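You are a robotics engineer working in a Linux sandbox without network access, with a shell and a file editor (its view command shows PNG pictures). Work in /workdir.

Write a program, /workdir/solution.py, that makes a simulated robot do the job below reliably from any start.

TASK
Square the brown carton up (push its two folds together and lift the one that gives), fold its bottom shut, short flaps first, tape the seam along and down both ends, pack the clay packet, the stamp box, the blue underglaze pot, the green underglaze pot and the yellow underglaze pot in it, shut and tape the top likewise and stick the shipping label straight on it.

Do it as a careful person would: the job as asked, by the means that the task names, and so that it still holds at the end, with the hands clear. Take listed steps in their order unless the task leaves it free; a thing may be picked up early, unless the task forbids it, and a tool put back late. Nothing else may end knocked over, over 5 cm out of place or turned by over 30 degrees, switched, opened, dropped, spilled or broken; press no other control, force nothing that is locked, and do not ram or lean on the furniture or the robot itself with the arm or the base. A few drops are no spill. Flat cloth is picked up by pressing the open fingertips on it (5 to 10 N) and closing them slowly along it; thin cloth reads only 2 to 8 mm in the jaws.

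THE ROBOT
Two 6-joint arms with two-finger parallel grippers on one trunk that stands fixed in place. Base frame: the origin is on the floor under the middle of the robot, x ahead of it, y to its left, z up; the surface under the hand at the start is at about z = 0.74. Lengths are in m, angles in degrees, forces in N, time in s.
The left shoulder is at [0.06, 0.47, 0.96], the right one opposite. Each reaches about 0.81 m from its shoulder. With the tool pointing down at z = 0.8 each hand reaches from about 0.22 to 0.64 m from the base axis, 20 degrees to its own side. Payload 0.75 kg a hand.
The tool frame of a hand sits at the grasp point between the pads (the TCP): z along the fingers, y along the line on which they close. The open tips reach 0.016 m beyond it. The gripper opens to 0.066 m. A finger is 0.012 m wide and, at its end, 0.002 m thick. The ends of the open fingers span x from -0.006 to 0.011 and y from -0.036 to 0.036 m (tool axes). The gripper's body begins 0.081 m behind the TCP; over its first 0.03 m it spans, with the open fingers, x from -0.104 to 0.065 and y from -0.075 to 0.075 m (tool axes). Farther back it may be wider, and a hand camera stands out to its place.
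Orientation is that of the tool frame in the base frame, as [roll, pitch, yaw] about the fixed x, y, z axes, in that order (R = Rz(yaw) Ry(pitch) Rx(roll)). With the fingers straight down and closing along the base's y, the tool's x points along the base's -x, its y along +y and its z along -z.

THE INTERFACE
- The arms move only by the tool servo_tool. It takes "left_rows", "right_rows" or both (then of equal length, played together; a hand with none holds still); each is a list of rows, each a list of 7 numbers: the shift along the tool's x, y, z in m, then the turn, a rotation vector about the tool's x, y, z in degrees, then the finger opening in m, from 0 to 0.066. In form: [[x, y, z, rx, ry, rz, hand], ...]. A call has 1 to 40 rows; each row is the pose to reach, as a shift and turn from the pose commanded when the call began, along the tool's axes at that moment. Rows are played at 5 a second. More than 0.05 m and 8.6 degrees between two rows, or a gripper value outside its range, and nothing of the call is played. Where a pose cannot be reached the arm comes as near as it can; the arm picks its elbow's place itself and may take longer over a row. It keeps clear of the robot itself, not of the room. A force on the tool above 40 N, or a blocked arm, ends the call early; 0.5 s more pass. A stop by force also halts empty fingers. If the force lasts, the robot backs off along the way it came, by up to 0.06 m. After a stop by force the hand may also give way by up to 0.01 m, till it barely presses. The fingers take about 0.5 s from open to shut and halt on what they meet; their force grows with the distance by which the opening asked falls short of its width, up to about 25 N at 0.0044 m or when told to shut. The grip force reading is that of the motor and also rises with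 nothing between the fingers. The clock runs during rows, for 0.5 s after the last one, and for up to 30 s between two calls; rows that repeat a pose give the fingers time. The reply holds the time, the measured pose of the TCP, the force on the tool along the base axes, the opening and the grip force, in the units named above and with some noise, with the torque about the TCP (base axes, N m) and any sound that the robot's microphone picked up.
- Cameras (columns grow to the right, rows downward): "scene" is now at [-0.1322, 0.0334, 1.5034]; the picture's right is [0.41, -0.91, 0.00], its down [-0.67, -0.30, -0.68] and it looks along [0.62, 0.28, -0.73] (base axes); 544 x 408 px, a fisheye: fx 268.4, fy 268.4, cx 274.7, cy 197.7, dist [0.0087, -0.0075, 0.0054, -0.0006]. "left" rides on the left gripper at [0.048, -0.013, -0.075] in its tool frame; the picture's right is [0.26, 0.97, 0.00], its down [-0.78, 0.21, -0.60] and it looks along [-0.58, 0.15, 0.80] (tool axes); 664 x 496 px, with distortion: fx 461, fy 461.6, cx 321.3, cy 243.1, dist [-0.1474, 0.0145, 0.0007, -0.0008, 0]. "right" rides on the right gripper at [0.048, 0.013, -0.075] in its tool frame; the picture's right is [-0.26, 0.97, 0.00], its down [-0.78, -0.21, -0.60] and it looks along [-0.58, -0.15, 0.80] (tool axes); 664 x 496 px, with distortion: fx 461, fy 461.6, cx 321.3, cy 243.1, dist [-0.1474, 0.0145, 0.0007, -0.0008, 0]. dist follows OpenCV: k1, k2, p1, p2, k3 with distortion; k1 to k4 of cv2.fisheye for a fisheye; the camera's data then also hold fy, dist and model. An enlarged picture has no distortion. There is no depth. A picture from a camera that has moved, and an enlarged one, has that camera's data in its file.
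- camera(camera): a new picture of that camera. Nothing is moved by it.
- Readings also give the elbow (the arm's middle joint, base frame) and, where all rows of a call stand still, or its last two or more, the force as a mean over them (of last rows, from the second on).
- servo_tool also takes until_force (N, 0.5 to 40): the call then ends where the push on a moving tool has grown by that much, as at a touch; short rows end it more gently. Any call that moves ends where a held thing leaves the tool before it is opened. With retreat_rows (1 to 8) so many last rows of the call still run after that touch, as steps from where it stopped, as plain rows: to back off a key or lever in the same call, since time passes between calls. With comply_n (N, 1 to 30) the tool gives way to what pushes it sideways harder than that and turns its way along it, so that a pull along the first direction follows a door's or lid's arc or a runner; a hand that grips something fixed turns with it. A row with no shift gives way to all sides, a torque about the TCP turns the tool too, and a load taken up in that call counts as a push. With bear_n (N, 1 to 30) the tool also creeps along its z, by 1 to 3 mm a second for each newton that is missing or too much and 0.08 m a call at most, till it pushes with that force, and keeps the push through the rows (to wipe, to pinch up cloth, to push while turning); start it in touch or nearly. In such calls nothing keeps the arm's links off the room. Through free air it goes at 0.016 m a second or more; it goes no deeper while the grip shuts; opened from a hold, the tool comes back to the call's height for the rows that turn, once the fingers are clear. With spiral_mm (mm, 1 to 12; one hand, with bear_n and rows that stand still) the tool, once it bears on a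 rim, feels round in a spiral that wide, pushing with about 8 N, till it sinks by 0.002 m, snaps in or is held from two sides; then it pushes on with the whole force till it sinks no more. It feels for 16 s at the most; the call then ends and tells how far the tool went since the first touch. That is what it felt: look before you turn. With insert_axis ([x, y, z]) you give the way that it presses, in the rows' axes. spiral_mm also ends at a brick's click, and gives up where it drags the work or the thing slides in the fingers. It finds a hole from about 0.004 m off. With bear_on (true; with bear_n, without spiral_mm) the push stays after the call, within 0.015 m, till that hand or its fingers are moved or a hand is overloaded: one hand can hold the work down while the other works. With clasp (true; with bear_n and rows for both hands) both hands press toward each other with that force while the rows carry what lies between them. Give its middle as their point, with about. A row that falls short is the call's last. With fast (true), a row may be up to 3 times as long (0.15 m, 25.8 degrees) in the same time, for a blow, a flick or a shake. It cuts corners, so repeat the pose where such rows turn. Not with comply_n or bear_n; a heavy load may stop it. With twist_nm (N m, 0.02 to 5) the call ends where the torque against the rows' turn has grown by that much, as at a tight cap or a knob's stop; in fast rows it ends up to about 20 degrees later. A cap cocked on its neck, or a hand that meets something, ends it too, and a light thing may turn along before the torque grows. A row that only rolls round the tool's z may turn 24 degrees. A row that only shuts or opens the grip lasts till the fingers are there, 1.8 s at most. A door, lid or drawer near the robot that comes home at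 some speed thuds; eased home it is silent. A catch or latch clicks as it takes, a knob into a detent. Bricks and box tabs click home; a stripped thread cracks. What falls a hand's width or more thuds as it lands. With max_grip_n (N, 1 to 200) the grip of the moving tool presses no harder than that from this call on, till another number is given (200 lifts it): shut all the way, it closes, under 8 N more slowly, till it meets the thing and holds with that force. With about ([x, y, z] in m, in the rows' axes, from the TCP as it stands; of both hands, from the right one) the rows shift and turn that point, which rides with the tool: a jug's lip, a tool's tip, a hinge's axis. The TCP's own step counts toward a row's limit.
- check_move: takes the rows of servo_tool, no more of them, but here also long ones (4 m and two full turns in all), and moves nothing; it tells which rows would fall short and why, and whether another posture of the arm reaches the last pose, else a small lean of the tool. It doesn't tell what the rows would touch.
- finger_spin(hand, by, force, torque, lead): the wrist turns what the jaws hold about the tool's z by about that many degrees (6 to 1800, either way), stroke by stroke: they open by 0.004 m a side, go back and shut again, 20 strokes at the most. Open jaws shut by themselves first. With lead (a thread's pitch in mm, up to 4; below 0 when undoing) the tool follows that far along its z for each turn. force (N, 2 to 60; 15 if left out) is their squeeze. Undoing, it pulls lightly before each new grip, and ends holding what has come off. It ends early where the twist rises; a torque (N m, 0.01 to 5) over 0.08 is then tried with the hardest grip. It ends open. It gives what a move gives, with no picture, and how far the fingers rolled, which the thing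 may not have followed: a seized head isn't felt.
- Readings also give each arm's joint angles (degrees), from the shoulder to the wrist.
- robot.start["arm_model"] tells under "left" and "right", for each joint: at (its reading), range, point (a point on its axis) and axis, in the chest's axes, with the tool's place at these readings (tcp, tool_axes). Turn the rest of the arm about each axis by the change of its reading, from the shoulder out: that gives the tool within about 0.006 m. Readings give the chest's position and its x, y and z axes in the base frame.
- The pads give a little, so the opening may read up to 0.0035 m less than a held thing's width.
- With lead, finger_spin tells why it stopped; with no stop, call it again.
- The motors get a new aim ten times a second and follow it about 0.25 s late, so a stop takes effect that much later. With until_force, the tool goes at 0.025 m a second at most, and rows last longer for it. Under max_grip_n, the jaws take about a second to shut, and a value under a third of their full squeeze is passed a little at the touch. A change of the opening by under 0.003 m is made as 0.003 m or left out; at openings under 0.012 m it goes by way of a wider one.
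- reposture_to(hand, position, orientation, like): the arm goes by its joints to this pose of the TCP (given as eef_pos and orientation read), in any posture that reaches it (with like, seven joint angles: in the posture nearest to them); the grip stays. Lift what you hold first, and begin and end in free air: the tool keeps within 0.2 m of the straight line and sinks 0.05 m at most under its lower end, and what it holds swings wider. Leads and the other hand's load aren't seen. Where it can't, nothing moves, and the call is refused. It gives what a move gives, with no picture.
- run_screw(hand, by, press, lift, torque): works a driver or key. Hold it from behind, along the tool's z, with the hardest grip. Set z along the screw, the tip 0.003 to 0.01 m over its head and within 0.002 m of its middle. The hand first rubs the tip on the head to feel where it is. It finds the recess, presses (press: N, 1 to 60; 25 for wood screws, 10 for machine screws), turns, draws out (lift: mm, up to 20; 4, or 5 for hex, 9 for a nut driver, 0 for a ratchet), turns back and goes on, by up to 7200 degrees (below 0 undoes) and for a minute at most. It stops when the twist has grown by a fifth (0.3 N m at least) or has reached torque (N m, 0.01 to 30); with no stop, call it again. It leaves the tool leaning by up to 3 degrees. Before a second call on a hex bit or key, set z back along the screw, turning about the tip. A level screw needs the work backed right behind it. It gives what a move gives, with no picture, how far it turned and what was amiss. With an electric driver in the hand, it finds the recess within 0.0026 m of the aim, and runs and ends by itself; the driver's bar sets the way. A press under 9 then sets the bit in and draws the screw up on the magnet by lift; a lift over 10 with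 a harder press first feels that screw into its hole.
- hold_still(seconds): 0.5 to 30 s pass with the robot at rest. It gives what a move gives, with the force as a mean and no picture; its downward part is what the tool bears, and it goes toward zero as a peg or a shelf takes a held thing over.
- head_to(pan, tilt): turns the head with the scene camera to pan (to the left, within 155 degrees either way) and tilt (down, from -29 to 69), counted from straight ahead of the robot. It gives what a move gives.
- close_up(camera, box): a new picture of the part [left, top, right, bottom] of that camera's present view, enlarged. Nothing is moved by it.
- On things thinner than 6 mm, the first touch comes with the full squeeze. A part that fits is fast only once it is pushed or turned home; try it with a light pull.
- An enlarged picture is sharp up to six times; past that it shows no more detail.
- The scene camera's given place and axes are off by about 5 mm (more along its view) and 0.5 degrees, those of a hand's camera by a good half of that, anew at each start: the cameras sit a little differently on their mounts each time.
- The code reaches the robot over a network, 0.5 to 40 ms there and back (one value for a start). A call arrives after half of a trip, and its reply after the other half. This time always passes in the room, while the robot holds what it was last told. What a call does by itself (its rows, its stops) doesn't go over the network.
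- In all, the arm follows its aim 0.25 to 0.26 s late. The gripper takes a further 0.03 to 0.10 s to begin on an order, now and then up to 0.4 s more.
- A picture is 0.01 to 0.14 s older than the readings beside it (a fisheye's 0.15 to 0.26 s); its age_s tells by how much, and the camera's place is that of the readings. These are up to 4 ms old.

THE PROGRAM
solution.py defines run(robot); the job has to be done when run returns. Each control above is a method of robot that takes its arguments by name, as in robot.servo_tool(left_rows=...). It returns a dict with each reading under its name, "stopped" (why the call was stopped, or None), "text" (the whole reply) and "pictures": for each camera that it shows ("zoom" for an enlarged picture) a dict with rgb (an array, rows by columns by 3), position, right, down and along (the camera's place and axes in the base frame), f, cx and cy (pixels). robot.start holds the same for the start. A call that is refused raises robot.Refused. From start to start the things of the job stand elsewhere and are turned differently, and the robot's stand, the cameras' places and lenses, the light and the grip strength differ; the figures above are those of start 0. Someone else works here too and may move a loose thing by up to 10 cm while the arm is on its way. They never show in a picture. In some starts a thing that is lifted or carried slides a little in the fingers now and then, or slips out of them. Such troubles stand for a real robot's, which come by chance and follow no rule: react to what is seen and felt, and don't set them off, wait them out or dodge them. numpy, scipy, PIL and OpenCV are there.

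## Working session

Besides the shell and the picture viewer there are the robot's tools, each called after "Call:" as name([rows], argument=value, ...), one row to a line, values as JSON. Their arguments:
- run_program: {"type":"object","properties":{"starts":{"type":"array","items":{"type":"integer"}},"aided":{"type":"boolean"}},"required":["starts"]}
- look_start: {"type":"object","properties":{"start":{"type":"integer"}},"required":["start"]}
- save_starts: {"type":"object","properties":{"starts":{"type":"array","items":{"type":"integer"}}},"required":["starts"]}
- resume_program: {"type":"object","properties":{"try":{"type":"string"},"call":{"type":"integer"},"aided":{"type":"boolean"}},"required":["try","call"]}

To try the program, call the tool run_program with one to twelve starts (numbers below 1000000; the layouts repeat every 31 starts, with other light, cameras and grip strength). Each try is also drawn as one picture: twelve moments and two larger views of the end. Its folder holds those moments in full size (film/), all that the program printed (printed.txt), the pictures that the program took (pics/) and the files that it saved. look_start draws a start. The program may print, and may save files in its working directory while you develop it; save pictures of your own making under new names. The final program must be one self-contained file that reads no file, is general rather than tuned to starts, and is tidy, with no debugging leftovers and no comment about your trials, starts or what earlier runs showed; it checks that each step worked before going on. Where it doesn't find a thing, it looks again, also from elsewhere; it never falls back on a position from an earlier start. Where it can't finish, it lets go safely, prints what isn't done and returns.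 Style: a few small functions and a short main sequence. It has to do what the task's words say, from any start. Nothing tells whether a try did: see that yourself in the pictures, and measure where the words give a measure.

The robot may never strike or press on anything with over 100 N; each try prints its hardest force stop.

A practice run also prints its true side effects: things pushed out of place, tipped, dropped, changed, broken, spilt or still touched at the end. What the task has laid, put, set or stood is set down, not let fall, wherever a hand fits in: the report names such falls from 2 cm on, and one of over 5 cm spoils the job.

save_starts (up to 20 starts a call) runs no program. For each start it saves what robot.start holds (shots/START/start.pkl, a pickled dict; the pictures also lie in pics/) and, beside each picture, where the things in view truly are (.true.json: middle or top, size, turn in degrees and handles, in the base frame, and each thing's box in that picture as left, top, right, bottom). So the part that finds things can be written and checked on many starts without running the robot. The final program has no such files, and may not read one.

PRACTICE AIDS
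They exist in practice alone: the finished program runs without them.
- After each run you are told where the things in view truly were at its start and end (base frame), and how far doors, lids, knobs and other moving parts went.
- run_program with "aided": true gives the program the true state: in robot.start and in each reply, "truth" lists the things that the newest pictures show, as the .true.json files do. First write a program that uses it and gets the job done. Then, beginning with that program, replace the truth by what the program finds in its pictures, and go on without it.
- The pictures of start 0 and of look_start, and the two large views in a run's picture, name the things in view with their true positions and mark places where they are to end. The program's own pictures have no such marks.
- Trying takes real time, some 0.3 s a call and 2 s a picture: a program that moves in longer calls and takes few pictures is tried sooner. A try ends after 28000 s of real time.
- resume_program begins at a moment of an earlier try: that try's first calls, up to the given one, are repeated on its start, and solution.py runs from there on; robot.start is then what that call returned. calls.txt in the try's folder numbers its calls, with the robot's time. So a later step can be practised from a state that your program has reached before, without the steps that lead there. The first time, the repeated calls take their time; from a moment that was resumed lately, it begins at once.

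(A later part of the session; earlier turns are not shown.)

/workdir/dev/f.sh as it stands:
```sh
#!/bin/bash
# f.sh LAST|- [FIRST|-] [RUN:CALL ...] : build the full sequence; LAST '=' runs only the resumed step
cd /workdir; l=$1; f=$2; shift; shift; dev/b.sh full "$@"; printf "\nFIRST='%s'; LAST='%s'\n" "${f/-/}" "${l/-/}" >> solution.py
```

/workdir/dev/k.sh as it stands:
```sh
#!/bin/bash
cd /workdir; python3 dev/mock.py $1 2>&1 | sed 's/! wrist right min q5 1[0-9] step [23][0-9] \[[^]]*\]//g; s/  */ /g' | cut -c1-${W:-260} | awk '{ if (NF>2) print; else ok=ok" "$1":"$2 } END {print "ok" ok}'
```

```bash
cd /workdir; cat dev/p0_base.py
```

```text
from collections import namedtuple
from contextlib import suppress
from functools import partial
from itertools import chain, product

import cv2
import numpy as np
from scipy.optimize import least_squares
from scipy.spatial.transform import Rotation

TABLE = 0.74
X, Y, Z = np.eye(3)
ZERO = np.zeros(3)


class Failure(Exception):
    """A step did not work."""


class Blocked(Failure):
    """An arm has met something."""


class Astray(Failure):
    """The tape gun has left its way."""


class Dropped(Failure):
    """What a hand carried has slipped out of it."""


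# ---------------------------------------------------------------- geometry

def vec(*values):
    return np.array(values, float)


def norm(v):
    return float(np.linalg.norm(v))


def unit(v):
    return np.asarray(v, float) / norm(v)


def cos(degrees):
    return np.cos(np.radians(degrees))


def sin(degrees):
    return np.sin(np.radians(degrees))


def wrap(degrees, period=360):
    return (degrees + period / 2) % period - period / 2


def heading(degrees):
    return X * cos(degrees) + Y * sin(degrees)


def azimuth(v):
    return float(np.degrees(np.arctan2(v[1], v[0])))


def level(p, z=0.0):
    return vec(p[0], p[1], z)


def turned(rotvec):
    return Rotation.from_rotvec(rotvec, degrees=True).as_matrix()


def rot(axis, degrees):
    return turned(unit(axis) * degrees)


def rotvec(R):
    return Rotation.from_matrix(R).as_rotvec(degrees=True)


def frame(z, y=None, x=None):
    """Tool axes with the fingers along z, and y or x as near as can be to the one given."""
    z = unit(z)
    y = unit(np.cross(z, x) if y is None else y - np.dot(y, z) * z)
    return np.column_stack([np.cross(y, z), y, z])


def sloped(direction, degrees):
    """A level direction, tipped down."""
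    return direction * cos(degrees) - Z * sin(degrees)


DOWN = frame(-Z, Y)


# ---------------------------------------------------------------- arms

UPPER_ARM, FOREARM, HAND, BEND = 0.3058, 0.3, 0.1997, 11.27
TIP, OPEN, REACH = 0.016, 0.066, 0.58
JOINT_RANGE = np.array([[-172, 172], [-100, 68], [5, 175], [-172, 172], [-102, 124], [-172, 172]])
STIFFNESS = vec(75, 230, 160, 100, 170, 12)
FRICTION = vec(0.25, 0.5, 0.38, 0.14, 0.12, 0.38)
SAG = vec(0, 0.4, 0.1, 0, 0, 0)

# A waypoint: place, axes, opening, and the force that the hand is to exert. None keeps what was.
Way = namedtuple('Way', 'p R grip push', defaults=(None,) * 4)


class Arm:
    """The readings, the aim and the kinematics of one arm."""

    def __init__(self, side, reply):
        self.side, self.sign = side, 1 if side == 'left' else -1
        self.shoulder = vec(0.06, 0.47 * self.sign, 0.96)
        self.hold(0, ZERO, ZERO)
        self.read(reply)
        self.aim_here(min(self.width, OPEN))

    def read(self, reply):
        key = self.side + '_'
        if key + 'eef_pos' in reply:
            self.p = np.array(reply[key + 'eef_pos'])
            self.R = Rotation.from_euler('xyz', reply[key + 'orientation'], degrees=True).as_matrix()
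            self.force = np.array(reply[key + 'contact_force'])
            self.width = reply[key + 'width']
            self.q = np.array(reply[key + 'joint angles'])[[0, 1, 3, 4, 5, 6]]

    def hold(self, weight, middle, lever):
        """The weight in the hand, its middle and the point that pushes (tool axes)."""
        self.weight, self.middle, self.lever = weight, middle, lever

    def aim_here(self, grip):
        self.goal = Way(self.p, self.R, grip, ZERO)
        self.command = (self.p, self.R)
        self.goal_q, self.slack = self.q, np.zeros(6)

    def chain(self, q):
        """The tool's place and axes, the joints' axes and a point on each."""
        base = rot(Z, -self.sign * q[0])
        elbow = self.shoulder + base @ rot(Y, q[1] + BEND) @ Z * UPPER_ARM
        fore = base @ rot(Y, q[1] + q[2])
        wrist = elbow + fore @ Z * FOREARM
        roll = fore @ rot(Z, -self.sign * q[3])
        R = roll @ rot(Y, q[4]) @ rot(Z, -self.sign * q[5])
        axes = [-self.sign * Z, base @ Y, base @ Y, -self.sign * fore @ Z, roll @ Y, -self.sign * R @ Z]
        return wrist + R @ Z * HAND, R, np.array(axes), np.array([self.shoulder] * 2 + [elbow] + [wrist] * 3)

    def solve(self, p, R, near=None):
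        """Joint angles for a pose (those nearest to near, else with the wrist bent down), or None."""
        w = p - R @ Z * HAND - self.shoulder
        d = norm(w)
        if not 0.1 < d < UPPER_ARM + FOREARM - 0.003:
            return None
        lean = np.degrees(np.arctan2(norm(w[:2]), w[2]))
        upper = lean - np.degrees(np.arccos((UPPER_ARM ** 2 + d * d - FOREARM ** 2) / (2 * UPPER_ARM * d))) - BEND
        fore = lean + np.degrees(np.arccos((FOREARM ** 2 + d * d - UPPER_ARM ** 2) / (2 * FOREARM * d)))
        M = (rot(Z, azimuth(w)) @ rot(Y, fore)).T @ R
        found = []
        for s in (1, -1):
            q = vec(-self.sign * azimuth(w), upper, fore - upper, -self.sign * azimuth(s * M[:, 2]),
                    s * np.degrees(np.arccos(np.clip(M[2, 2], -1, 1))), -self.sign * azimuth(s * M[2] * (-1, 1, 1)))
            if np.all((q > JOINT_RANGE[:, 0]) & (q < JOINT_RANGE[:, 1])):
                found.append(q)
        return min(found, key=lambda q: q[4] < 0 if near is None else norm(q - near), default=None)

    def compensate(self, way):
        """The pose to command so that the soft joints come to rest at way and exert its push."""
        q = self.solve(way.p, way.R, self.goal_q)
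        if q is None:
            return way.p, way.R
        self.slack = np.clip(self.slack + (q - self.goal_q) * 4, -FRICTION, FRICTION)
        self.goal_q = q
        _, _, axes, points = self.chain(q)
        torque = sum(np.sum(axes * np.cross(way.p + way.R @ at - points, force), axis=1)
                     for at, force in ((self.lever, way.push), (self.middle, Z * self.weight)))
        return self.chain(q + self.slack - SAG + np.degrees(torque / STIFFNESS))[:2]

    def trim(self, gain=0.8):
        """Take what the free arm misses its goal by as an offset of the command."""
        p, R = self.command
        self.command = (p + gain * (self.p - self.goal.p), turned(gain * rotvec(self.R @ self.goal.R.T)) @ R)

    def tip(self):
        return self.p + self.R @ Z * TIP

    def reaches(self, way):
        """Whether the arm gets there at ease, with its wrist bent down."""
        if not 0.2 < norm(way.p - way.R @ Z * HAND - self.shoulder) < 0.594:
            return False
        q = self.solve(way.p, way.R)
        return q is not None and q[1] < 66.5 and 15 < q[4] < 118 and abs(q[5]) < 150

    def touch(self, point, R, grip=None, push=None):
        """The waypoint with the fingertips at point; the hand leans from R as far as its reach needs."""
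        axis = np.cross(R @ Z, point - self.shoulder)
        for lean in range(45):
            leant = rot(axis, lean) @ R
            wrist = point - leant @ Z * (HAND + TIP) - self.shoulder
            if norm(wrist) < REACH + min(0, 0.15 * (wrist[2] + 0.03)):
                break
        return Way(point - leant @ Z * TIP, leant, grip, push)


def between(a, b, t):
    return Way(a.p + (b.p - a.p) * t, turned(rotvec(b.R @ a.R.T) * t) @ a.R, b.grip, a.push + (b.push - a.push) * t)


def at_tip(point, R, grip=None, push=None, across=0.0):
    """The waypoint that puts the fingertips (or the point across from their middle) at point."""
    return Way(point - R @ vec(0, across, TIP), R, grip, push)


class Robot:
    """Both arms and the cameras."""

    def __init__(self, api):
        self.api = api
        self.left, self.right = Arm('left', api.start), Arm('right', api.start)
        self.arms = (self.left, self.right)
        self.scene, self.correction, self.heard = None, None, []

    def call(self, name, **arguments):
        reply = getattr(self.api, name)(**arguments)
        for arm in self.arms:
            arm.read(reply)
        self.heard += [sound for line in reply['text'].splitlines() if line.startswith('heard:') for sound in line[6:].replace(',', ' ').split()]
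        return reply

    def gets_through(self, paths, speed=0.08, turn=30, **options):
        """Play {arm: waypoints} together, waypoint by waypoint. False if the arms were stopped."""
        paths = {arm: [path] if isinstance(path, Way) else list(path) for arm, path in paths.items()}
        steps, last = [], {arm: arm.goal for arm in paths}
        for i in range(max(map(len, paths.values()))):
            ends = {arm: Way(*(old if new is None else new for new, old in zip(path[min(i, len(path) - 1)], last[arm])))
                    for arm, path in paths.items()}
            seconds = max(max(norm(ends[a].p - last[a].p) / speed, norm(rotvec(ends[a].R @ last[a].R.T)) / turn,
                              norm(ends[a].push - last[a].push) / 15) for a in paths)
            count = max(1, int(np.ceil(seconds * 5 - 1e-6)))
            steps += [{a: between(last[a], ends[a], (k + 1) / count) for a in paths} for k in range(count)]
            last = ends
        while steps:
            part, steps = steps[:32], steps[32:]
            stopped = self.play(part, options)
            if stopped and 'held thing' not in stopped:
                return False
            if stopped and any(arm.weight and arm.side in stopped for arm in paths):
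                raise Dropped('a thing slipped out of the hand')
            if stopped:
                misses = [sum(norm(step[arm].p - arm.p) + norm(step[arm].R - arm.R) / 10 for arm in paths) for step in part]
                steps = part[np.argmin(misses) + 1:] + steps
        return True

    def play(self, steps, options):
        tracks = {arm: [(*arm.compensate(step[arm]), step[arm].grip) for step in steps] for arm in steps[0]}
        gap = max(max(norm(t[0][0] - a.command[0]) / 0.045, norm(rotvec(t[0][1] @ a.command[1].T)) / 8)
                  for a, t in tracks.items())
        rows = {}
        for arm, track in tracks.items():
            p0, R0 = arm.command
            first = [(*between(Way(p0, R0, 0, ZERO), Way(*track[0][:2], 0, ZERO), k / np.ceil(gap))[:2], track[0][2])
                     for k in range(1, int(np.ceil(gap)))]
            rows[arm.side + '_rows'] = [[*map(float, R0.T @ (p - p0)), *map(float, rotvec(R0.T @ R)), float(grip)]
                                        for p, R, grip in first + track]
        reply = self.call('servo_tool', **rows, **options)
        for arm, track in tracks.items():
            arm.goal, arm.command = steps[-1][arm], track[-1][:2]
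            if reply['stopped']:
                arm.aim_here(arm.goal.grip)
            elif abs(arm.q[3] - arm.goal_q[3]) > 120:
                arm.goal_q = arm.q
        return reply['stopped']

    def move(self, paths, speed=0.08, turn=30, **options):
        if not self.gets_through(paths, speed, turn, **options):
            raise Blocked('an arm met something on its way')

    def fly(self, paths, speed=0.17, turn=36):
        """A move through free air."""
        self.move(paths, speed, turn)
        for arm in paths:
            arm.trim()

    def swing(self, goals, speed=0.17, near=None):
        """Go to {arm: waypoint} by the joints."""
        goals = {arm: arm.touch(way.p + way.R @ Z * TIP, *way[1:]) if arm.solve(way.p, way.R) is None else way for arm, way in goals.items()}
        ends = {arm: arm.solve(way.p, way.R, near) for arm, way in goals.items()}
        if any(q is None for q in ends.values()):
            raise Failure('a pose is out of reach')
        poses = {arm: [arm.chain(arm.goal_q + (q - arm.goal_q) * t)[:2] for t in np.linspace(0, 1, 201)]
                 for arm, q in ends.items()}
        pace = np.max([[max(norm(b[0] - a[0]) / speed, norm(rotvec(b[1] @ a[1].T)) / 36) for a, b in zip(ps, ps[1:])]
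                       for ps in poses.values()], axis=0).cumsum()
        marks = np.searchsorted(pace, np.linspace(0, pace[-1], int(pace[-1] * 5.5) + 2)[1:] - 1e-9) + 1
        self.fly({arm: [Way(*ps[k], goals[arm].grip, goals[arm].push) for k in marks] for arm, ps in poses.items()},
                 speed * 1.1, 39)

    def look(self, pan=-8, tilt=52):
        """Turn the head, and check its camera on the base plate."""
        self.call('head_to', pan=pan, tilt=tilt)
        picture = self.call('camera', camera='scene')['pictures']['scene']
        self.correction = calibration(picture)
        self.scene = corrected(picture, *self.correction)

    def picture(self, arm):
        return corrected(self.call('camera', camera=arm.side)['pictures'][arm.side], gains=self.correction[2])

    def zoom(self, point, radius):
        """An enlarged picture from the head's camera of what lies within radius of point."""
        u, v = project(self.scene, point)[0]
        half = radius / norm(point - self.scene['position']) * self.scene['f']
        height, width = self.scene['rgb'].shape[:2]
        box = [max(0, u - half), max(0, v - half), min(width - 1, u + half), min(height - 1, v + half)]
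        return corrected(self.call('close_up', camera='scene', box=[int(b) for b in box])['pictures']['zoom'], *self.correction)

    def rest(self, *arms):
        """Take these arms up and out of the way."""
        goals = {arm: Way(vec(0.3, 0.47 * arm.sign, 1.08), DOWN, OPEN, ZERO) for arm in arms}
        if all(norm(arm.goal.p - way.p) < 0.001 for arm, way in goals.items()):
            return
        low = [arm for arm in arms if arm.goal.p[2] < 1.0]
        if low:
            self.fly({arm: arm.touch(level(arm.tip(), min(1.02, arm.p[2] + 0.12)), arm.goal.R, None, ZERO) for arm in low})
        self.swing(goals)

    def back_off(self, *arms):
        """Set down what these hands hold, open them, draw them back the way they point and take them away."""
        for arm in arms:
            if arm.weight:
                arm.hold(0, ZERO, ZERO)
                self.gets_through({arm: Way(level(arm.p, TABLE + 0.03), arm.R, None, ZERO)}, 0.04, until_force=14)
        self.gets_through({arm: [Way(arm.p, arm.R, min(OPEN, arm.width + 0.025), ZERO)] * 4 + [arm.touch(arm.tip() - arm.R @ Z * 0.06 + Z * 0.02, arm.R)]
                           for arm in arms}, 0.06, max_grip_n=200)
        self.rest(*arms)

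    def find(self, name, finder, point, radius, free=()):
        """What finder makes of a picture round point; failing that, with the free arms away and the head turned."""
        for attempt in range(3):
            if attempt:
                if free:
                    self.rest(*free)
                self.look(-8 + 12 * (-1) ** attempt, 52 + 2 * attempt)
            found = finder(self.zoom(point, radius + 0.05 * attempt))
            if found:
                return found
        raise Failure(f'the {name} is not to be seen')


# ---------------------------------------------------------------- cameras

def lens(picture):
    matrix = np.array([[picture['f'], 0, picture['cx']], [0, picture.get('fy', picture['f']), picture['cy']], [0, 0, 1]])
    axes = np.array([picture['right'], picture['down'], picture['along']], float)
    return matrix, np.array(picture.get('dist', np.zeros(5)), float), axes


def project(picture, points):
    matrix, dist, axes = lens(picture)
    q = (np.reshape(points, (-1, 3)) - picture['position']) @ axes.T
    flat = q[:, :2] / np.maximum(q[:, 2:], 1e-3)
    if picture.get('model') == 'fisheye':
        return cv2.fisheye.distortPoints(flat[:, None], matrix, dist)[:, 0]
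    r2 = np.minimum(np.sum(flat ** 2, axis=1, keepdims=True), 2)
    return flat * (1 + dist[0] * r2 + dist[1] * r2 ** 2) * matrix.diagonal()[:2] + matrix[:2, 2]


def rays(picture, pixels):
    matrix, dist, axes = lens(picture)
    undistort = cv2.fisheye.undistortPoints if picture.get('model') == 'fisheye' else cv2.undistortPoints
    flat = undistort(np.array(pixels, float).reshape(-1, 1, 2), matrix, dist)[:, 0]
    return flat @ axes[:2] + axes[2]


def on_level(picture, pixels, z):
    d = rays(picture, pixels)
    return picture['position'] + d * ((z - picture['position'][2]) / d[:, 2:])
```

```bash
cd /workdir; cat dev/p7_main.py dev/p2_flat.py dev/p2_moves.py; cat dev/mockx.py
```

```text
# ---------------------------------------------------------------- the job

STEPS = (('make room on the table', clear_the_table),
         ('square the carton up', open_carton),
         ('stand it bottom up', stand_up),
         ('spread the long bottom flaps', spread_bottom),
         ('fold the short bottom flaps', shut_short_flaps),
         ('shut and tape the bottom', seal),
         ('turn the carton over', turn_over),
         ('bend the top flaps out', flare),
         ('pack the goods', pack_all),
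         ('raise the top flaps', bring_back),
         ('fold the short top flaps', shut_short_flaps),
         ('shut and tape the top', seal),
         ('stick the label on', stick_label))


def persist(bot, bench, step):
    """Do a step. Where an arm meets something, back off, look at the carton and begin the step anew."""
    for _ in range(3):
        with suppress(Blocked):
            return step(bot, bench)
        log('BLOCKED', bot.n)
        bot.back_off(*bot.arms)
        bench.see_carton()
    raise Failure('the arms keep meeting something')


def run(robot):
    bot, to_do = Robot(robot), list(STEPS)
    try:
        bench = Bench(bot)
        for _, step in STEPS:
            persist(bot, bench, step)
            del to_do[0]
    except (Failure, robot.Refused) as trouble:
        print(f'Stopped: {trouble}. Not done: {"; ".join(name for name, _ in to_do)}.')
        with suppress(Failure, robot.Refused):
            bot.back_off(*bot.arms)


# ---------------------------------------------------------------- the lying carton

def together(steps):
    return {arm: [step[arm] for step in steps] for arm in steps[0]}


def on_flat(flat, spot):
    return level(flat.p + rot(Z, flat.yaw) @ spot, FLAT.points[0, 2])


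def slide_flat(bot, flat, goal, spots):
    """Press the fingertips on {arm: spot of the carton} and slide it to goal."""
    shift, turn = goal.p - flat.p, goal.yaw - flat.yaw

    def way(arm, share, force, rise):
        at, midway = (on_flat(Place(flat.p + (shift + np.clip(shift / 2, -0.008, 0.008)) * k, flat.yaw + turn * k), spots[arm]) for k in (share, 0.5))
        R = rot(Z, turn * (share - 0.5)) @ frame(-Z, x=level(arm.shoulder - midway))
        return arm.touch(at + Z * rise, R, 0.04 / len(spots), -Z * force)

    def ways(share, force, rise=0.0):
        return {arm: way(arm, share, force, rise) for arm in spots}

    bot.swing(ways(0, 0, 0.14))
    bot.fly(ways(0, 0, 0.025))
    bot.move(together([ways(share, 8) for share in np.linspace(0, 1, 9)]), 0.07)
    bot.fly(together([ways(1, 0), ways(1, 0, 0.14)]))


def pressing_spots(bench, goal):
    """A spot at each end of the flat carton; where that is too far, its middle for the right hand."""
    def effort(arm, spot):
        points = [on_flat(at, spot) for at in (bench.flat, goal)]
        return max(norm((p - arm.shoulder)[:2]) + (p[0] < bench.near + 0.02) for p in points)

    spots = {arm: min((vec(-x * arm.sign, y, 0) for x, y in product((0.14, 0.1), (-0.08, 0, 0.08))), key=partial(effort, arm))
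             for arm in bench.bot.arms}
    return spots if max(effort(*choice) for choice in spots.items()) < 0.67 else {bench.bot.right: ZERO}


def bring_flat_in(bot, bench):
    """Slide the flat carton to where both hands reach its folds, clear of the feeder and the tape gun."""
    x = max(bench.near + 0.035, np.clip(bench.label.p[0] - 0.225, 0.33, max(0.38, bench.near + 0.07)))
    hub, handle = (bench.gun.p + rot(Z, bench.gun.yaw) @ part for part in (HUB, HANDLE))
    goal = Place(vec(x, max(-0.13, hub[1] + 0.34, handle[1] + 0.29), TABLE), -90)
    for _ in range(5):
        bot.rest(*bot.arms)
        flat = bench.see_flat()
        log(bot.n, 'flat', mm(flat.p - goal.p), round(flat.yaw))
        if abs(flat.p - goal.p)[0] < 0.01 and abs(flat.p - goal.p)[1] < 0.025 and abs(flat.yaw - goal.yaw) < 7:
            return
        slide_flat(bot, flat, goal, pressing_spots(bench, goal))
    raise Failure('the flat carton cannot be slid into place')


class Folds:
    """The poses of both hands on the lying carton: the left one stops the left fold, the right one takes the right fold round."""

    def __init__(self, bot, tube):
        self.left, self.right, self.u = bot.left, bot.right, heading(tube.yaw)
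        self.stop, self.foot = tube.p - self.u * 0.113 + Z * 0.002, tube.p + self.u * LENGTH / 2 + Z * BOARD

    def wall(self, angle, radius=WIDTH):
        return (self.u * cos(angle) + Z * sin(angle)) * radius

    def side_by_side(self, angle, push):
        R = frame(sloped(-self.u, 54), x=-Z)
        return at_tip(self.foot + self.wall(angle) + R @ X * 0.006, R, 0.05, push)

    def astride(self, angle, push):
        """The fold in the jaws, which open as it does."""
        slope, opening = np.interp(angle, (84, 100, 135), (42, 56, 68)), np.interp(angle, (42, 60, 88, 100), (0.03, 0.04, 0.056, OPEN))
        R, steep = frame(sloped(-self.u, slope), x=np.cross(self.u, Z)), max(angle, slope)
        depth = opening * cos(slope) / sin(steep) - BOARD / np.tan(np.radians(steep / 2))
        tip = self.foot + self.wall(angle) - self.wall(steep, depth) + self.wall(steep - 90, BOARD)
        return at_tip(tip, R, opening, push, across=-opening / 2 * np.sign(R[2, 1]))

    def ways(self, hold, angle, force=0, down=0, out=0, up=0):
        along = unit(self.u * LENGTH + self.wall(angle))
        R = frame(sloped(self.u, np.interp(angle, (11, 43, 85), (65, 58, 43))), x=np.cross(self.u, Z))
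        ways = {self.left: at_tip(self.stop, R, 0, self.u * force - Z * min(3, max(down, force / 6))), self.right: hold(angle, -along * force - Z * down)}
        return {arm: way._replace(p=way.p - self.u * out * arm.sign + Z * up) for arm, way in ways.items()}

    def felt(self, direction):
        """Take over from the hands where the flat carton's folds are in that direction."""
        missed = [direction * ((arm.p - way.p) @ direction) for arm, way in self.ways(self.side_by_side, 2).items()]
        self.stop, self.foot = self.stop + missed[0], self.foot + missed[1]


def lift_fold(bot, folds):
    """Push the folds together, with the fingertips on the table, and lift the right one."""
    ways = partial(folds.ways, folds.side_by_side)
    bot.swing(ways(2, out=0.03, up=0.12))
    bot.fly(ways(2, out=0.025, up=0.025), 0.1)
    bot.move(ways(2, 0, 3, out=0.025, up=-0.002), 0.04)
    folds.felt(Z)
    bot.move(ways(2, 7, 2), 0.04)
    folds.felt(folds.u)
    bot.move(ways(2, 18, 2), 0.04)
    bot.move(together([ways(*pose) for pose in ((7, 18), (13, 16), (25, 11), (45, 7), (62, 5), (82, 4))]), 0.05)
    bot.call('hold_still', seconds=2)
    bot.fly(together([ways(60, out=0.04, up=0.01), ways(60, out=0.07, up=0.13)]), 0.1)


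def push_past_square(bot, folds, tube):
    """The right hand goes on till the carton is seen to lean over; only then may the left one leave it."""
    for _ in range(4):
        bot.move(folds.ways(folds.astride, 96, 4, 7), 0.05)
        seen = find_tube(bot.zoom(tube.p + folds.u * 0.02, 0.26), tube._replace(angle=94), vec(0.005, 0.008, 2, 5))
        log('   over', seen and (mm(seen.p - tube.p), ii(seen[1:]))); bot.angles()
        if not seen or seen.angle > 91:
            return
        folds.foot = folds.foot - folds.u * 0.0026 * min(97 - seen.angle, 12)
    raise Blocked('the carton does not fold over')


def overfold(bot, tube):
    """Take the lifted fold and press the carton over as far as it goes, so that it springs back to square."""
    (left, right), folds, start = bot.arms, Folds(bot, tube), tube.angle
    ways = partial(folds.ways, folds.astride)

    def wide(pose):
        return {left: pose[left], right: pose[right]._replace(grip=OPEN)}

    bot.swing(wide(ways(start, out=0.04, up=0.13)))
    bot.fly(wide(ways(start, out=0.035, up=0.02)), 0.1)
    bot.move(together([{left: ways(start, out=0.015)[left], right: wide(ways(start))[right]}] + [ways(start, force) for force in (0, 1, 2, 3)]), 0.04)
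    bot.move(together([ways(angle, 4, 2 * (angle > 84)) for angle in (*np.linspace(start, 60, 4), 70, 80, 88)]), 0.05)
    push_past_square(bot, folds, tube)
    bot.move({left: ways(96, out=0.05)[left], right: folds.astride(99, -folds.u * 2 - Z * 9)}, 0.08)
    bot.move({left: ways(96, out=0.15, up=0.1)[left], right: [folds.astride(angle, -folds.u * 2 - Z * down) for angle, down in ((101, 8), (110, 5), (122, 3), (135, 3))]}, 0.08)
    bot.move({right: Way(push=-Z * 14)})
    bot.call('hold_still', seconds=5)
    bot.move({right: [folds.astride(angle, -Z * down) for angle, down in ((133, 3), (120, 2), (108, 2), (98, 1))]
              + [wide(ways(98, out=0.02 + gap, up=gap))[right] for gap in (0.015, 0.08)]}, 0.07)


def open_carton(bot, bench):
    """Lift the fold, and fold the carton over till it stays square by itself."""
    for _ in range(8):
        if not bench.tube or bench.tube.angle < 18:
            bring_flat_in(bot, bench)
            bench.tube = Tube(bench.flat.p - heading(bench.flat.yaw) * (WIDTH / 2 + 0.01), bench.flat.yaw, 33)
            lift_fold(bot, Folds(bot, bench.tube))
            bench.see_tube(vec(0.003, 0.008, 2, 1.5))
        else:
            overfold(bot, bench.tube)
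            bench.tube = bench.tube._replace(p=bench.tube.p + heading(bench.tube.yaw) * 0.01, angle=91)
            if bench.see_tube(vec(0.005, 0.008, 2, 3)).angle > 82:
                return
    raise Failure('the carton does not open')


def stand_up(bot, bench):
    """Pinch the upper bottom flap, draw the carton nearer and tip it over its far end, so that it stands bottom up."""
    right, tube, depth = bot.right, bench.tube, WIDTH + 0.005
    ahead, across = heading(tube.yaw + 90), heading(tube.yaw)

    def way(edge, tilt, slope, grip=0, out=ZERO):
        hinge = edge - sloped(ahead, tilt) * 0.187 + sloped(ahead, tilt - 90) * depth
        return Way(hinge - sloped(ahead, slope) * 0.05 + out, frame(sloped(ahead, slope), x=across), grip)

    start = tube.p + ahead * 0.131 + across * WIDTH * cos(tube.angle)
    end = start - ahead * (start[0] + depth / 2 - bench.station(0).top[0] - 0.01)
    before = way(start, 0, 25, OPEN, -sloped(ahead, 25) * 0.06 - Z * 0.035)
    bot.swing({right: before._replace(p=before.p + Z * 0.1)})
    bot.fly({right: before}, 0.1)
    bot.move({right: [way(start, 0, 25, grip, -Z * down) for grip, down in ((OPEN, 0.018), (0.04, 0.01), (0.02, 0), (0, 0), (0, 0), (0, 0), (0, 0))]}, 0.05)
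    clear_of_plate = start - ahead * max(0, start[0] - PLATE[0, 0] - 0.26)
    bot.move({right: [way(start, 15, 40), way(clear_of_plate, 28, 52), way(end, 30, 53)]})
    bot.angles()
    bot.move({right: [way(end, tilt, slope, 0, -Z * down) for tilt, slope, down in
                      ((37, 55, 0.007), (45, 57, 0.009), (60, 59, 0.009), (75, 60, 0.006), (90, 60, 0))]})
    bot.move({right: [Way(grip=0.04), Way()]})
    bot.fly({right: right.touch(right.goal.p - right.goal.R @ Z * 0.07, right.goal.R)})
    bench.box = box_at(level(end + ahead * depth / 2, BOTTOM_UP), tube.yaw + 180)


# ---------------------------------------------------------------- moving the upright carton

# The clasp: its turn from the seam, and how far the fingertips are from the carton's middle and below its top.
SLANT, CLASP_REACH, CLASP_DEPTH = 34.7, 0.107, 0.066


def along_short_flaps(bot, box, angle, radius, opening, lift=0):
    """Each hand along a short flap that leans outward by angle, the flap between its jaws."""
    ways = {}
    for arm in bot.arms:
        along = Z * cos(angle) + np.cross(Z, box.s) * arm.sign * sin(angle)
        R = frame(-along, x=-box.s)
        ways[arm] = arm.touch(box.top - Z * 0.004 + box.t * arm.sign * LENGTH / 2 + along * radius + R @ Z * TIP, R, opening, Z * lift)
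    return ways


def only(arms, ways):
    return {arm: ways[arm] for arm in arms}


def pinch_short_flaps(bot, arms, box, angle):
    bot.swing(only(arms, along_short_flaps(bot, box, angle, 0.14, OPEN)))
    bot.fly(only(arms, along_short_flaps(bot, box, angle, 0.055, OPEN)), 0.1)
    bot.move({arm: [Way(grip=grip) for grip in (0.045, 0.03, 0.02, 0.012, 0, 0, 0)] for arm in arms})


def bend_short_flaps(bot, box, start, end):
    bot.move(together([along_short_flaps(bot, box, angle, 0.055, 0) for angle in np.linspace(start, end, 6)]), 0.06)


def carry(bot, box, goal, angle, lift=0.5):
    """Move the carton, and shear it, by its pinched short flaps."""
    turns = [wrap(azimuth(b) - azimuth(a)) for a, b in zip(box[1:3], goal[1:3])]
    path = [Box(box.top + (goal.top - box.top) * k + Z * 0.003, rot(Z, turns[0] * k) @ box.t, rot(Z, turns[1] * k) @ box.s) for k in np.linspace(0, 1, 7)]
    bot.move(together([along_short_flaps(bot, at, angle, 0.055, 0, lift) for at in path] + [along_short_flaps(bot, goal, angle, 0.055, 0)]), 0.06)


def let_go_of_short_flaps(bot, arms, box, angle):
    bot.move(only(arms, together([along_short_flaps(bot, box, angle, radius, opening)
                                  for radius, opening in ((0.055, 0.02), (0.055, 0.04), (0.055, 0.06), (0.14, 0.06))])), 0.1)


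def skew(box):
    """By how much the short walls are turned from square."""
    return wrap(azimuth(box.s) - azimuth(box.t) + 90)


def near_to(box, goal, slack=1):
    return max(norm(box.top - goal.top) / 0.02, abs(wrap(azimuth(box.t) - azimuth(goal.t))) / 4, abs(skew(box)) / 6.5) < slack


def bring_to(bot, bench, goal, long, short=0):
    """Stand the open carton at goal."""
    for _ in range(4):
        if near_to(bench.see_box(long, short), goal):
            return
        pinch_short_flaps(bot, bot.arms, bench.box, -short)
        carry(bot, bench.box, goal, -short, 0.5 if bench.goods else 2)
        let_go_of_short_flaps(bot, bot.arms, goal, -short)
        bench.box = goal._replace(flaps=bench.box.flaps)
    raise Failure('the carton cannot be moved into place')


def clasp(bot, centre, direction, roll, force=0, gap=0.0, tilt=6):
    """The open jaws astride two opposite corners; at roll 0 the cameras are up, at -180 down."""
    ways, facing = {}, heading(min(direction, 105))
    for arm in bot.arms:
        out, back = heading(direction) * arm.sign, facing * arm.sign
        R = rot(np.cross(back, Z), tilt) @ rot(facing, roll) @ frame(-back, x=Z)
        ways[arm] = at_tip(centre + out * CLASP_REACH + back * gap, R, OPEN, -out * force, across=-0.01)
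    return ways


def take_by_corners(bot, bench, force):
    for aside in (0, 4, -4, 7):
        box = bench.see_box(bench.box.flaps[::2], 90)
        centre, direction = box.top - Z * CLASP_DEPTH, azimuth(box.t) - SLANT + aside
        bot.swing(clasp(bot, centre + Z * 0.09, direction, 12, 0, 0.075))
        bot.fly(clasp(bot, centre + Z * 0.035, direction, 12, 0, 0.045))
        bot.move(together([clasp(bot, centre, direction, 12, 0, 0.015), clasp(bot, centre, direction, 12, force)]), 0.04)
        log('   clasp', round(norm(bot.left.tip() - bot.right.tip()) - 2 * CLASP_REACH, 3), *bot.arms); bot.angles()
        if norm(bot.left.tip() - bot.right.tip()) < 2 * CLASP_REACH + 0.018:
            return centre, direction
        unclasp(bot, centre, direction, 12)
    raise Failure('the carton cannot be clasped')


def unclasp(bot, centre, direction, roll):
    bot.fly(together([clasp(bot, centre + Z * up, direction, roll, 0, gap, tilt) for up, gap, tilt in ((0, 0, 6), (0.005, 0.02, 6), (0.035, 0.05, 8), (0.12, 0.075, 30))]), 0.1)


def slide_to(bot, bench, goal):
    """Put the half-shut carton back by its corners if it has strayed from goal."""
    for _ in range(3):
        if near_to(bench.box, goal, 2):
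            return
        start, first = take_by_corners(bot, bench, 3)
        end, last = goal.top - Z * CLASP_DEPTH, azimuth(goal.t) - SLANT
        bot.move(together([clasp(bot, start + (end - start) * k, first + (last - first) * k, 12, 3) for k in np.linspace(0, 1, 5)]), 0.05)
        unclasp(bot, end, last, 12)
        bench.box = goal._replace(flaps=bench.box.flaps)
        bench.see_box(bench.box.flaps[::2], 92)
    raise Failure('the carton cannot be slid into place')


def turn_over(bot, bench):
    """Clasp the carton by two corners, lift it, roll it over and set it on its bottom."""
    centre, direction = take_by_corners(bot, bench, 8)
    air = vec(max(0.35, bench.near + 0.04), -0.04, 0.99)
    end = level(air, TABLE + CLASP_DEPTH + 0.008)
    bot.move(together([clasp(bot, *pose, 15) for pose in ((centre, direction, 12), (centre + Z * 0.04, direction, 12), (air, 100, 12), (air, 100, -78), (air, 100, -168), (end + Z * 0.03, 100, -168))]))
    log('   turned', *bot.arms); bot.angles()
    bot.move(clasp(bot, end, 100, -168, 15), 0.04)
    log('   set', *bot.arms); bot.angles()
    unclasp(bot, end, 100, -168)
    bench.box = box_at(level(air, TOP_UP), 70)
def slide(bot,flat,goal,spots,f=S.__dict__.setdefault("slide0",S.slide_flat)): f(bot,flat,goal,spots); bot.bench.flat=goal
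S.slide_flat=slide
def st(s,*a):
    s.bot.rest(*s.bot.arms); s.k=getattr(s,'k',0)+1; s.tube=s.tube._replace(angle=32 if s.k==1 else 89); return s.tube
S.Bench.see_tube=st; S.Bench.tube=S.Bench.box=None
def sb(s,l,h,free=None): s.bot.rest(*(s.bot.arms if free is None else free)); s.box=s.box._replace(flaps=np.array([l,h]*2)); return s.box
S.Bench.see_box=sb
S.rep=lambda *a:None





S.Roller.see_hanging=S.Roller.see_roller=lambda *a,**k:(0,0)
S.tape_shows=lambda *a:True
def go(s,*a,f=S.__dict__.setdefault('go0',S.Roller.go),**k): f(s,*a,**k); return ['rip']
S.Roller.go=go
S.Robot.st=lambda *a:None
S.far_view=lambda *a:None
def sb(s,l,h,free=None):
    s.bot.rest(*(s.bot.arms if free is None else free)); f,n=np.broadcast_to(l,2); s.box=s.box._replace(flaps=np.array([f,h,n,h])); return s.box
S.Bench.see_box=sb
S.Bench.see_label=lambda s:s.label
S.lab=lambda *a:None
S.Robot.truth=lambda s:{'shipping label':{'centre':s.bench.box.top+s.bench.box.s*.03}} if s.mem.get('step')=='label' else {}
def tg(bot,*a,f=S.__dict__.setdefault('tg0',S.tape)):
    r=S.Arm.read
    def rd(s,x): r(s,x); s.width=.025
    S.Arm.read=rd
    try: f(bot,*a); return True
    finally: S.Arm.read=r
S.tape=tg
S.Roller.follow=lambda s,a,p,k=0: s.go((a,.012,p,1,9))
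S.find_held_label=lambda p,c,y:S.Place(c,y-6)
S.check_label=lambda bot,box:None
S.find_tube=lambda *a:None
S.Roller.hangs_well=lambda s:True
S.Roller.seen_off=lambda *a,**k:S.ZERO
```

```bash
cd /workdir; cat dev/dbg.py dev/full.py; cat dev/b.sh; cat dev/s.py
```

```text
# ---- DEV ONLY
import builtins, json, pickle
np.set_printoptions(precision=4, suppress=True, linewidth=200)
LOG = None
RESUME = None
CHECK = 0
def log(*a):
    global LOG
    if LOG is None: LOG = open('log.txt', 'w')
    builtins.print(*a, file=LOG, flush=True)
def where():
    import traceback; return '>'.join(f.name for f in traceback.extract_stack() if 'solution' in f.filename and f.name not in('run','main','play','move','call','where','<lambda>','<genexpr>'))
def mm(v): return ','.join(str(int(round(x * 1000))) for x in v)
def ii(v): return ','.join(str(int(round(x))) for x in v)
Arm.__str__ = lambda s: f"{s.side[0].upper()} p{mm(s.p)} e{mm(s.p-s.goal.p)} r{ii(rotvec(s.R@s.goal.R.T))} f{ii(s.force)} w{s.width*1000:.0f} q{ii(s.q)} |"
_Robot = Robot
class Robot(_Robot):
    tag = bench = trace = None; cams = ()
    def snap(s, cam='scene'): return s.call('camera', camera=cam)['pictures'][cam]
    def __init__(s, api):
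        s.n = 0; s.last = api.start; s.quiet = False; s.mem = {}; s.heard = []
        if RESUME:
            s.api = api; r0 = api.start if 'left_eef_pos' in api.start else api.hold_still(seconds=.5); st = min(pickle.loads(RESUME), key=lambda st: sum(norm(st[k]['p'] - r0[k + '_eef_pos']) for k in ('left', 'right'))); s.n = st['n'] + (r0 is not api.start); s.mem = st['mem']
            s.left, s.right = Arm.__new__(Arm), Arm.__new__(Arm); s.arms = (s.left, s.right)
            for a, k in zip(s.arms, ('left', 'right')): a.hold(0, ZERO, ZERO); a.__dict__.update(st[k]); a.goal = Way(*a.goal); a.goal_q = a.q
            s.scene = dict(st['scene'], rgb=np.zeros((408, 544, 3), np.uint8)); s.correction = st.get('correction', (ZERO, np.eye(3), np.ones(3, np.float32)))
            if st.get('bench'):
                s.bench = Bench.__new__(Bench); s.bench.__dict__.update(dict(tube=None, box=None)); s.bench.__dict__.update({k: ({'tube': Tube, 'box': Box}.get(k, Place)(*v) if isinstance(v, tuple) else {n: Good(*p[:3], GOODS[n][p[3] if len(p) > 3 else 0]) for n, p in v.items()} if isinstance(v, dict) else v) for k, v in st['bench'].items()}, bot=s)
                s.bench.__dict__.setdefault('gun_home', s.bench.gun)
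        else: super().__init__(api)
        s.sf = open('state.pkl', 'wb'); s.tf = open('truth.pkl', 'wb')
    def save(s):
        st = dict(n=s.n, mem=s.mem, scene={k: v for k, v in (s.scene or {}).items() if k != 'rgb'}, correction=s.correction, bench=s.bench and {k: (tuple(v) if isinstance(v, tuple) else {n: (*p[:3], int(p.kind is not GOODS[n][0])) for n, p in v.items()} if isinstance(v, dict) else v) for k, v in s.bench.__dict__.items() if k != 'bot'}, **{a.side: dict(a.__dict__, goal=tuple(a.goal)) for a in s.arms})
        pickle.dump(st, s.sf); s.sf.flush()
    def call(s, name, **kw):
        if name == 'servo_tool' and CHECK:
            t = s.api.check_move(**{k: v for k, v in kw.items() if k.endswith('rows')})['text']
            if 'short' in t.replace('no row falls short','') or CHECK>1: log('   ? ', s.n + 1, where(), t[:400].replace('\n',' '))
        s.save(); s.n += 1
        r = s.last = super().call(name, **kw)
        if name in ('camera', 'close_up'):
            for k, p in r['pictures'].items(): pickle.dump(dict(n=s.n, cam=k, tag=s.tag, truth=r.get('truth'), pic=dict(p, rgb=cv2.imencode('.png', p['rgb'])[1]), correction=s.correction, arms=[(a.p, a.R, a.width, a.q) for a in s.arms]), s.tf); s.tf.flush()
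        if name == 'servo_tool':
            extra = [l for l in r['text'].split('\n') if l and not l.startswith(('t:', 'left', 'right', 'chest', 'head', 'stops so far', 'truth'))]
            if extra: log('   !', s.n, where(), *[e[:300] for e in extra])
        return r
    def play(s, steps, options):
        for a in steps[0]:
            q = a.goal_q
            for i, st in enumerate(steps):
                q2 = a.solve(st[a].p, st[a].R, q)
                if q2 is None: log('   ! no IK', s.n + 1, a.side, i, mm(st[a].p), 'd', round(norm(st[a].p - st[a].R @ Z * HAND - a.shoulder), 3), where()); break
                if np.abs(q2 - q).max() > 40: log('   ! jump', s.n + 1, a.side, i, ii(q), ii(q2))
                q = q2
        ok = super().play(steps, options)
        if not s.quiet or ok or s.trace: log(s.n, *steps[0])
        if s.trace: s.zoom(s.bench.box.top, s.trace); s.st(s.bench.box, '   '); [s.snap(c) for c in s.cams]
        return ok
    def truth(s):
        t = s.last.get('truth') or []
        return {x['name']: x for x in t}
    def angles(s):
        T = s.truth()
        log('   T', ' '.join(sorted(''.join(w[0] for w in k.split()[2:4]) + '=' + str(round(t['now'])) for k, t in T.items() if 'now' in t)), *[(mm(t.get('centre', t.get('top'))), t.get('yaw'), t.get('tilt')) for k, t in T.items() if k in ('brown carton', 'brown carton inside')])
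    def st(s, box, k=''):
        T = s.truth(); B = lambda p: mm([(np.array(p) - box.top) @ a for a in (box.t, box.s, Z)])
        log(k, *[n[0] + ':' + B(T['brown carton ' + n + ' wall']['centre']) for n in ('left', 'right') if 'brown carton ' + n + ' wall' in T], *[a.side[0].upper() + B(a.tip()) + ' e' + mm(a.p - a.goal.p) for a in s.arms],
            ' '.join(sorted(''.join(w[0] for w in k.split()[2:4]) + '=' + str(round(t['now'])) for k, t in T.items() if 'now' in t and 'back wall' not in k and 'right wall' not in k)))
    def gun(s):
        t = s.truth().get('red tape gun'); log('   G', t and {k: v for k, v in t.items() if k in ('centre', 'yaw', 'tilt', 'handles', 'foot_top_z')})
    def parts(s, word='carton'):
        for k, t in s.truth().items():
            if word in k: log('   P', k, *[t[x] for x in ('centre', 'top', 'size', 'yaw', 'tilt', 'now', 'foot_top_z') if x in t])
def rep(b,box,k=''):
    R=b.right; g=b.truth().get('red tape gun'); T=b.truth()
    ang=' '.join(sorted(''.join(w[0] for w in n.split()[2:4])+'='+str(round(t['now'])) for n,t in T.items() if 'now' in t and 'back wall' not in n and 'right wall' not in n))
    B=lambda p:mm([(np.array(p)-box.top)@a for a in(box.t,box.s,Z)])
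    if not g: return log(k,'no gun',ang)
    h=np.array(g['handles'][0]); d=unit(np.array(g['centre'])-h); G0=R.R@GUN_GRIP.R.T; gz=unit(np.cross(d,G0[:,1])); gx=cos(11)*d-sin(11)*np.cross(gz,d); gy=np.cross(gz,gx)
    e=d@R.R; log(k,'pv',round(54-np.degrees(np.arctan2(e[0],e[2]))),round(np.degrees(np.arcsin(e[1]))+11),'true',B(h+gx*.235+gy*ROLLER[1]),'be',round(np.degrees(np.arctan2(-gx[2],-gx@box.t))),'ln',round(np.degrees(np.arcsin(gx@box.s))),'f',ii([R.force@a for a in(box.t,box.s,Z)]),*[n[0]+':'+B(T['brown carton '+n+' wall']['centre']) for n in('left',) if 'brown carton '+n+' wall' in T],*[x for x in ang.split() if 5<int(x[3:])<87])
def loadpic(f):
    p = json.load(open(f[:-4] + '.json')); p['rgb'] = cv2.imread(f)[..., ::-1].copy()
    for k in ('position', 'right', 'down', 'along'): p[k] = np.array(p[k])
    return p
def run(api):
    b = Robot(api)
    try: main(b)
    except Failure as e:
        import traceback; log('FAILURE', e, [(f.name, f.lineno) for f in traceback.extract_tb(e.__traceback__)][1:])
    finally: b.save()
def true_goods(b):
    b.snap(); out={}
    for k,t in b.truth().items():
        n=k.replace(' underglaze','')
        if n in GOODS: out[n]=Place(np.array(t['centre']),t['yaw'] if 'pot' not in n else 90)
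    return out
def true_box(b,z=None,near=110):
    b.snap(); T=b.truth(); C=lambda n:T.get('brown carton'+n) and np.array(T['brown carton'+n]['centre'])
    f,k,l,r=C(''),C(' back wall'),C(' left wall'),C(' right wall')
    if f is not None and k is not None: c=(f+k)/2; az=azimuth(f-k)+90
    elif l is not None and r is not None: c=(l+r)/2; az=azimuth(l-r)
    else: log('   no walls',[n for n in T if 'carton' in n]); return Box(*b.mem['box'])
    box=box_at(level(c,z or c[2]+.052),near+wrap(az-near,180)); b.mem['box']=tuple(box); log('   box',mm(box.top),round(azimuth(box.t),1),'c',mm(c),*([round(azimuth(l-r)%180,1)] if l is not None and r is not None else [])); return box
def true_roller(b,box):
    b.snap(); R=b.right; g=b.truth().get('red tape gun')
    h=np.array(g['handles'][0]); d=unit(np.array(g['centre'])-h); G0=R.R@GUN_GRIP.R.T; gz=unit(np.cross(d,G0[:,1])); gx=cos(11)*d-sin(11)*np.cross(gz,d); gy=np.cross(gz,gx)
    return (h+gx*.235+gy*ROLLER[1]-box.top)@np.column_stack([box.t,box.s,Z])

def _tube(b):
    T=b.truth(); t=T.get('brown carton'); a=[(x['now'] if 'back' not in k else 180-x['now']) for k,x in T.items() if k.endswith('wall') and 'now' in x]
    return t and a and Tube(level(t['centre'],TABLE),t['yaw'],a[0])
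def _box(T,guess):
    C=lambda n:T.get('brown carton'+n) and np.array(T['brown carton'+n]['centre']); y=(T.get('brown carton') or T.get('brown carton inside') or {}).get('yaw')
    a=[(x['now'] if 'back' not in k else 180-x['now']) for k,x in T.items() if k.endswith('wall') and 'now' in x]
    if y is None or not a: return None
    up=1 if guess.top[2]>.9 else -1; u=heading(y); n=heading(y+90*up); v=heading(y+a[0]*up)
    cs=[c+d for c,d in((C(''),v*.075+n*.00175),(C(' back wall'),-v*.075-n*.00175),(C(' left wall'),u*.1117),(C(' right wall'),-u*.1117)) if c is not None]
    A=lambda v,near:v*np.sign(v@near)
    return Box(level(np.mean(cs,axis=0),guess.top[2]),A(u,guess.t),A(v,guess.s))
def see_tube(s,*a,f=Bench.see_tube):
    b=s.bot; b.tag=('tube',tuple(s.tube))
    try: x=f(s,*a)
    finally: b.tag=None
    t=_tube(b); log(b.n,'tube',mm(x.p),ii(x[1:]),*(['err',mm((x.p-t.p)[:2]),ii([x.yaw-t.yaw,x.angle-t.angle])] if t else [])); return x
def see_box(s,long,short,*a,f=Bench.see_box,**k):
    b=s.bot; L=np.broadcast_to(long,2); b.tag=('box',tuple(s.box._replace(flaps=(L[0],short,L[1],short))))
    try: x=f(s,long,short,*a,**k)
    finally: b.tag=None
    t=_box(b.truth(),x); log(b.n,'box',mm(x.top),round(azimuth(x.t)),'skew',round(skew(x)),*(['err',mm((x.top-t.top)[:2]),ii([azimuth(x.t)-azimuth(t.t),skew(x)-skew(t)])] if t else []),ii(x.flaps),flapstr(b)); return x
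def flapstr(b): return ' '.join(sorted(''.join(w[0] for w in k.split()[2:4])+'='+str(round(t['now'])) for k,t in b.truth().items() if 'now' in t and 'wall' not in k and abs(t['now'])>2))
Bench.see_tube=see_tube; Bench.see_box=see_box
def far_view(b,box):
    R=b.right; w=R.touch(box.top-box.t*.21+Z*.02,frame(sloped(box.t,80),x=-box.t),OPEN,ZERO)
    b.swing({R:R.touch(w.p+Z*.09,w.R,OPEN,ZERO)}); b.fly({R:w}); b.snap('right'); b.rest(*b.arms); b.zoom(box.top-Z*.04,.17)
def lab(b):
    t=b.truth().get('shipping label'); L=b.left
    log('   L',t and (mm(t['centre']),t['yaw'],t.get('tilt'),t.get('foot_top_z'),'tool',mm((np.array(t['centre'])-L.tip())@L.R)),'tip',mm(L.tip()),'e',mm(L.p-L.goal.p),'w',round(L.width*1e4))
NAMES='clear open stand spread short long flip flare pack back short2 long2 label'.split()
def main(b):
    b.quiet=True; B=b.bench=b.bench or Bench(b); b.mem['step']=b.mem.get('step','clear').replace('bring','spread')
    if B.box and B.box.flaps is None: B.box=B.box._replace(flaps=np.zeros(4))
    for i in range(NAMES.index(FIRST or b.mem['step']),NAMES.index(b.mem['step'] if LAST=='=' else LAST or NAMES[-1])+1):
        b.mem['step']=NAMES[i]; log('##',NAMES[i],b.n); persist(b,B,STEPS[i][1])
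#!/bin/bash
# b.sh NAME [RUN:CALL ...]   (the state that matches the resumed readings is picked)
cd /workdir; n=$1; shift; cat dev/p?_*.py dev/dbg.py > dev/all.py; cat dev/all.py dev/$n.py > solution.py
if [ -n "$1" ]; then python3 - "$@" <<'PY'
import sys,glob,pickle
out=[]
for a in sys.argv[1:]:
    r,c=a.split(':'); d=sorted(glob.glob(f'/workdir/runs/{r}*'))[0]
    f=open(d+'/state.pkl','rb'); st=[]
    while True:
        try: st.append(pickle.load(f))
        except EOFError: break
    out.append([x for x in st if x['n']==int(c)][-1]); print(d,c,out[-1]['mem'].get('step'))
open('/workdir/solution.py','a').write(f'\nRESUME = {pickle.dumps(out)!r}\n')
PY
fi
python3 -m py_compile solution.py
#!/usr/bin/env python3
# s.py RUN... : one compact line per start
import sys,glob,re
for r in sys.argv[1:]:
  for d in sorted(glob.glob(f'/workdir/runs/{r}*')):
    out=[]; n={}
    for l in open(d+'/log.txt'):
        l=l.strip().replace('np.float64','')
        if l.startswith('##'): out.append('#'+':'.join(l.split()[1:]))
        elif l.startswith('!') and 'heard' not in l:
            m=re.match(r'! (\d+) (\S+) stopped in row (\d+) \((\w)\w+ \w+\): (.{0,26})',l)
            out.append('!'+(f"{m[1]} {'>'.join(m[2].split('>')[-2:])} {m[4]} {m[5]}" if m else l[2:60])+';')
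        elif l.startswith('!') and re.search('thud|crack|tear|clat|bang',l): out.append('!'+re.sub(r' \S+ heard:','',l[2:])[:40]+';')
        elif l.startswith('strip'): out.append('['+re.sub(r"[\[\]' ]+",' ',l[6:]).replace('rip','r').strip()+']')
        elif l.startswith('shows'): out.append('w'+l.split()[2])
        elif l.startswith(('stuck','FAIL','off','again','BLOCK')): out.append(re.sub(r" q[-0-9,]*|[(')]",'',l)[:170]+';')
        elif l.startswith('over '): out.append('o'+l.split(',')[-1].strip("')"))
        elif l.startswith('clasp'): out.append('('+l.split()[1]+')')
        elif re.match(r'\d+ box',l): out.append('b')
        elif re.match(r'\d+ tube',l): out.append('t'+l.split()[3].split(',')[1])
        elif re.match(r'\d+ flat',l): out.append('f')
        elif l.startswith('gun ') and 'score' not in l: out.append('g')
    out=[o for o in out if not re.match(r'!\d+ \w*>set_down . the force on the tool chan',o)]
    print(d.split('/')[-1],re.sub(r'(?<=\bb) (?=b\b)|(?<=b) (?=b\b)','',' '.join(out)), open(d+'/printed.txt').read()[-200:].strip())
```

```bash
cd /workdir; sed -i 's/s.gun=P(l\[.gun.\] or (S.vec(.564,-.617,.769),-2))/&; s.gun_home=s.gun/' dev/mock.py; dev/f.sh - -; time dev/k.sh all
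```

```text
ok 0:855s 1:866s 2:852s 3:855s 4:846s 5:849s 6:850s 7:833s 8:844s 9:871s 10:823s 11:849s 12:882s 13:845s 14:848s 15:852s 16:846s 17:859s 18:888s 19:846s 20:866s 21:886s 22:831s 23:855s 24:847s 25:851s 26:843s 27:849s 28:863s 29:832s 30:846s
real	5m21.301s
user	5m15.432s
sys	0m1.490s
```

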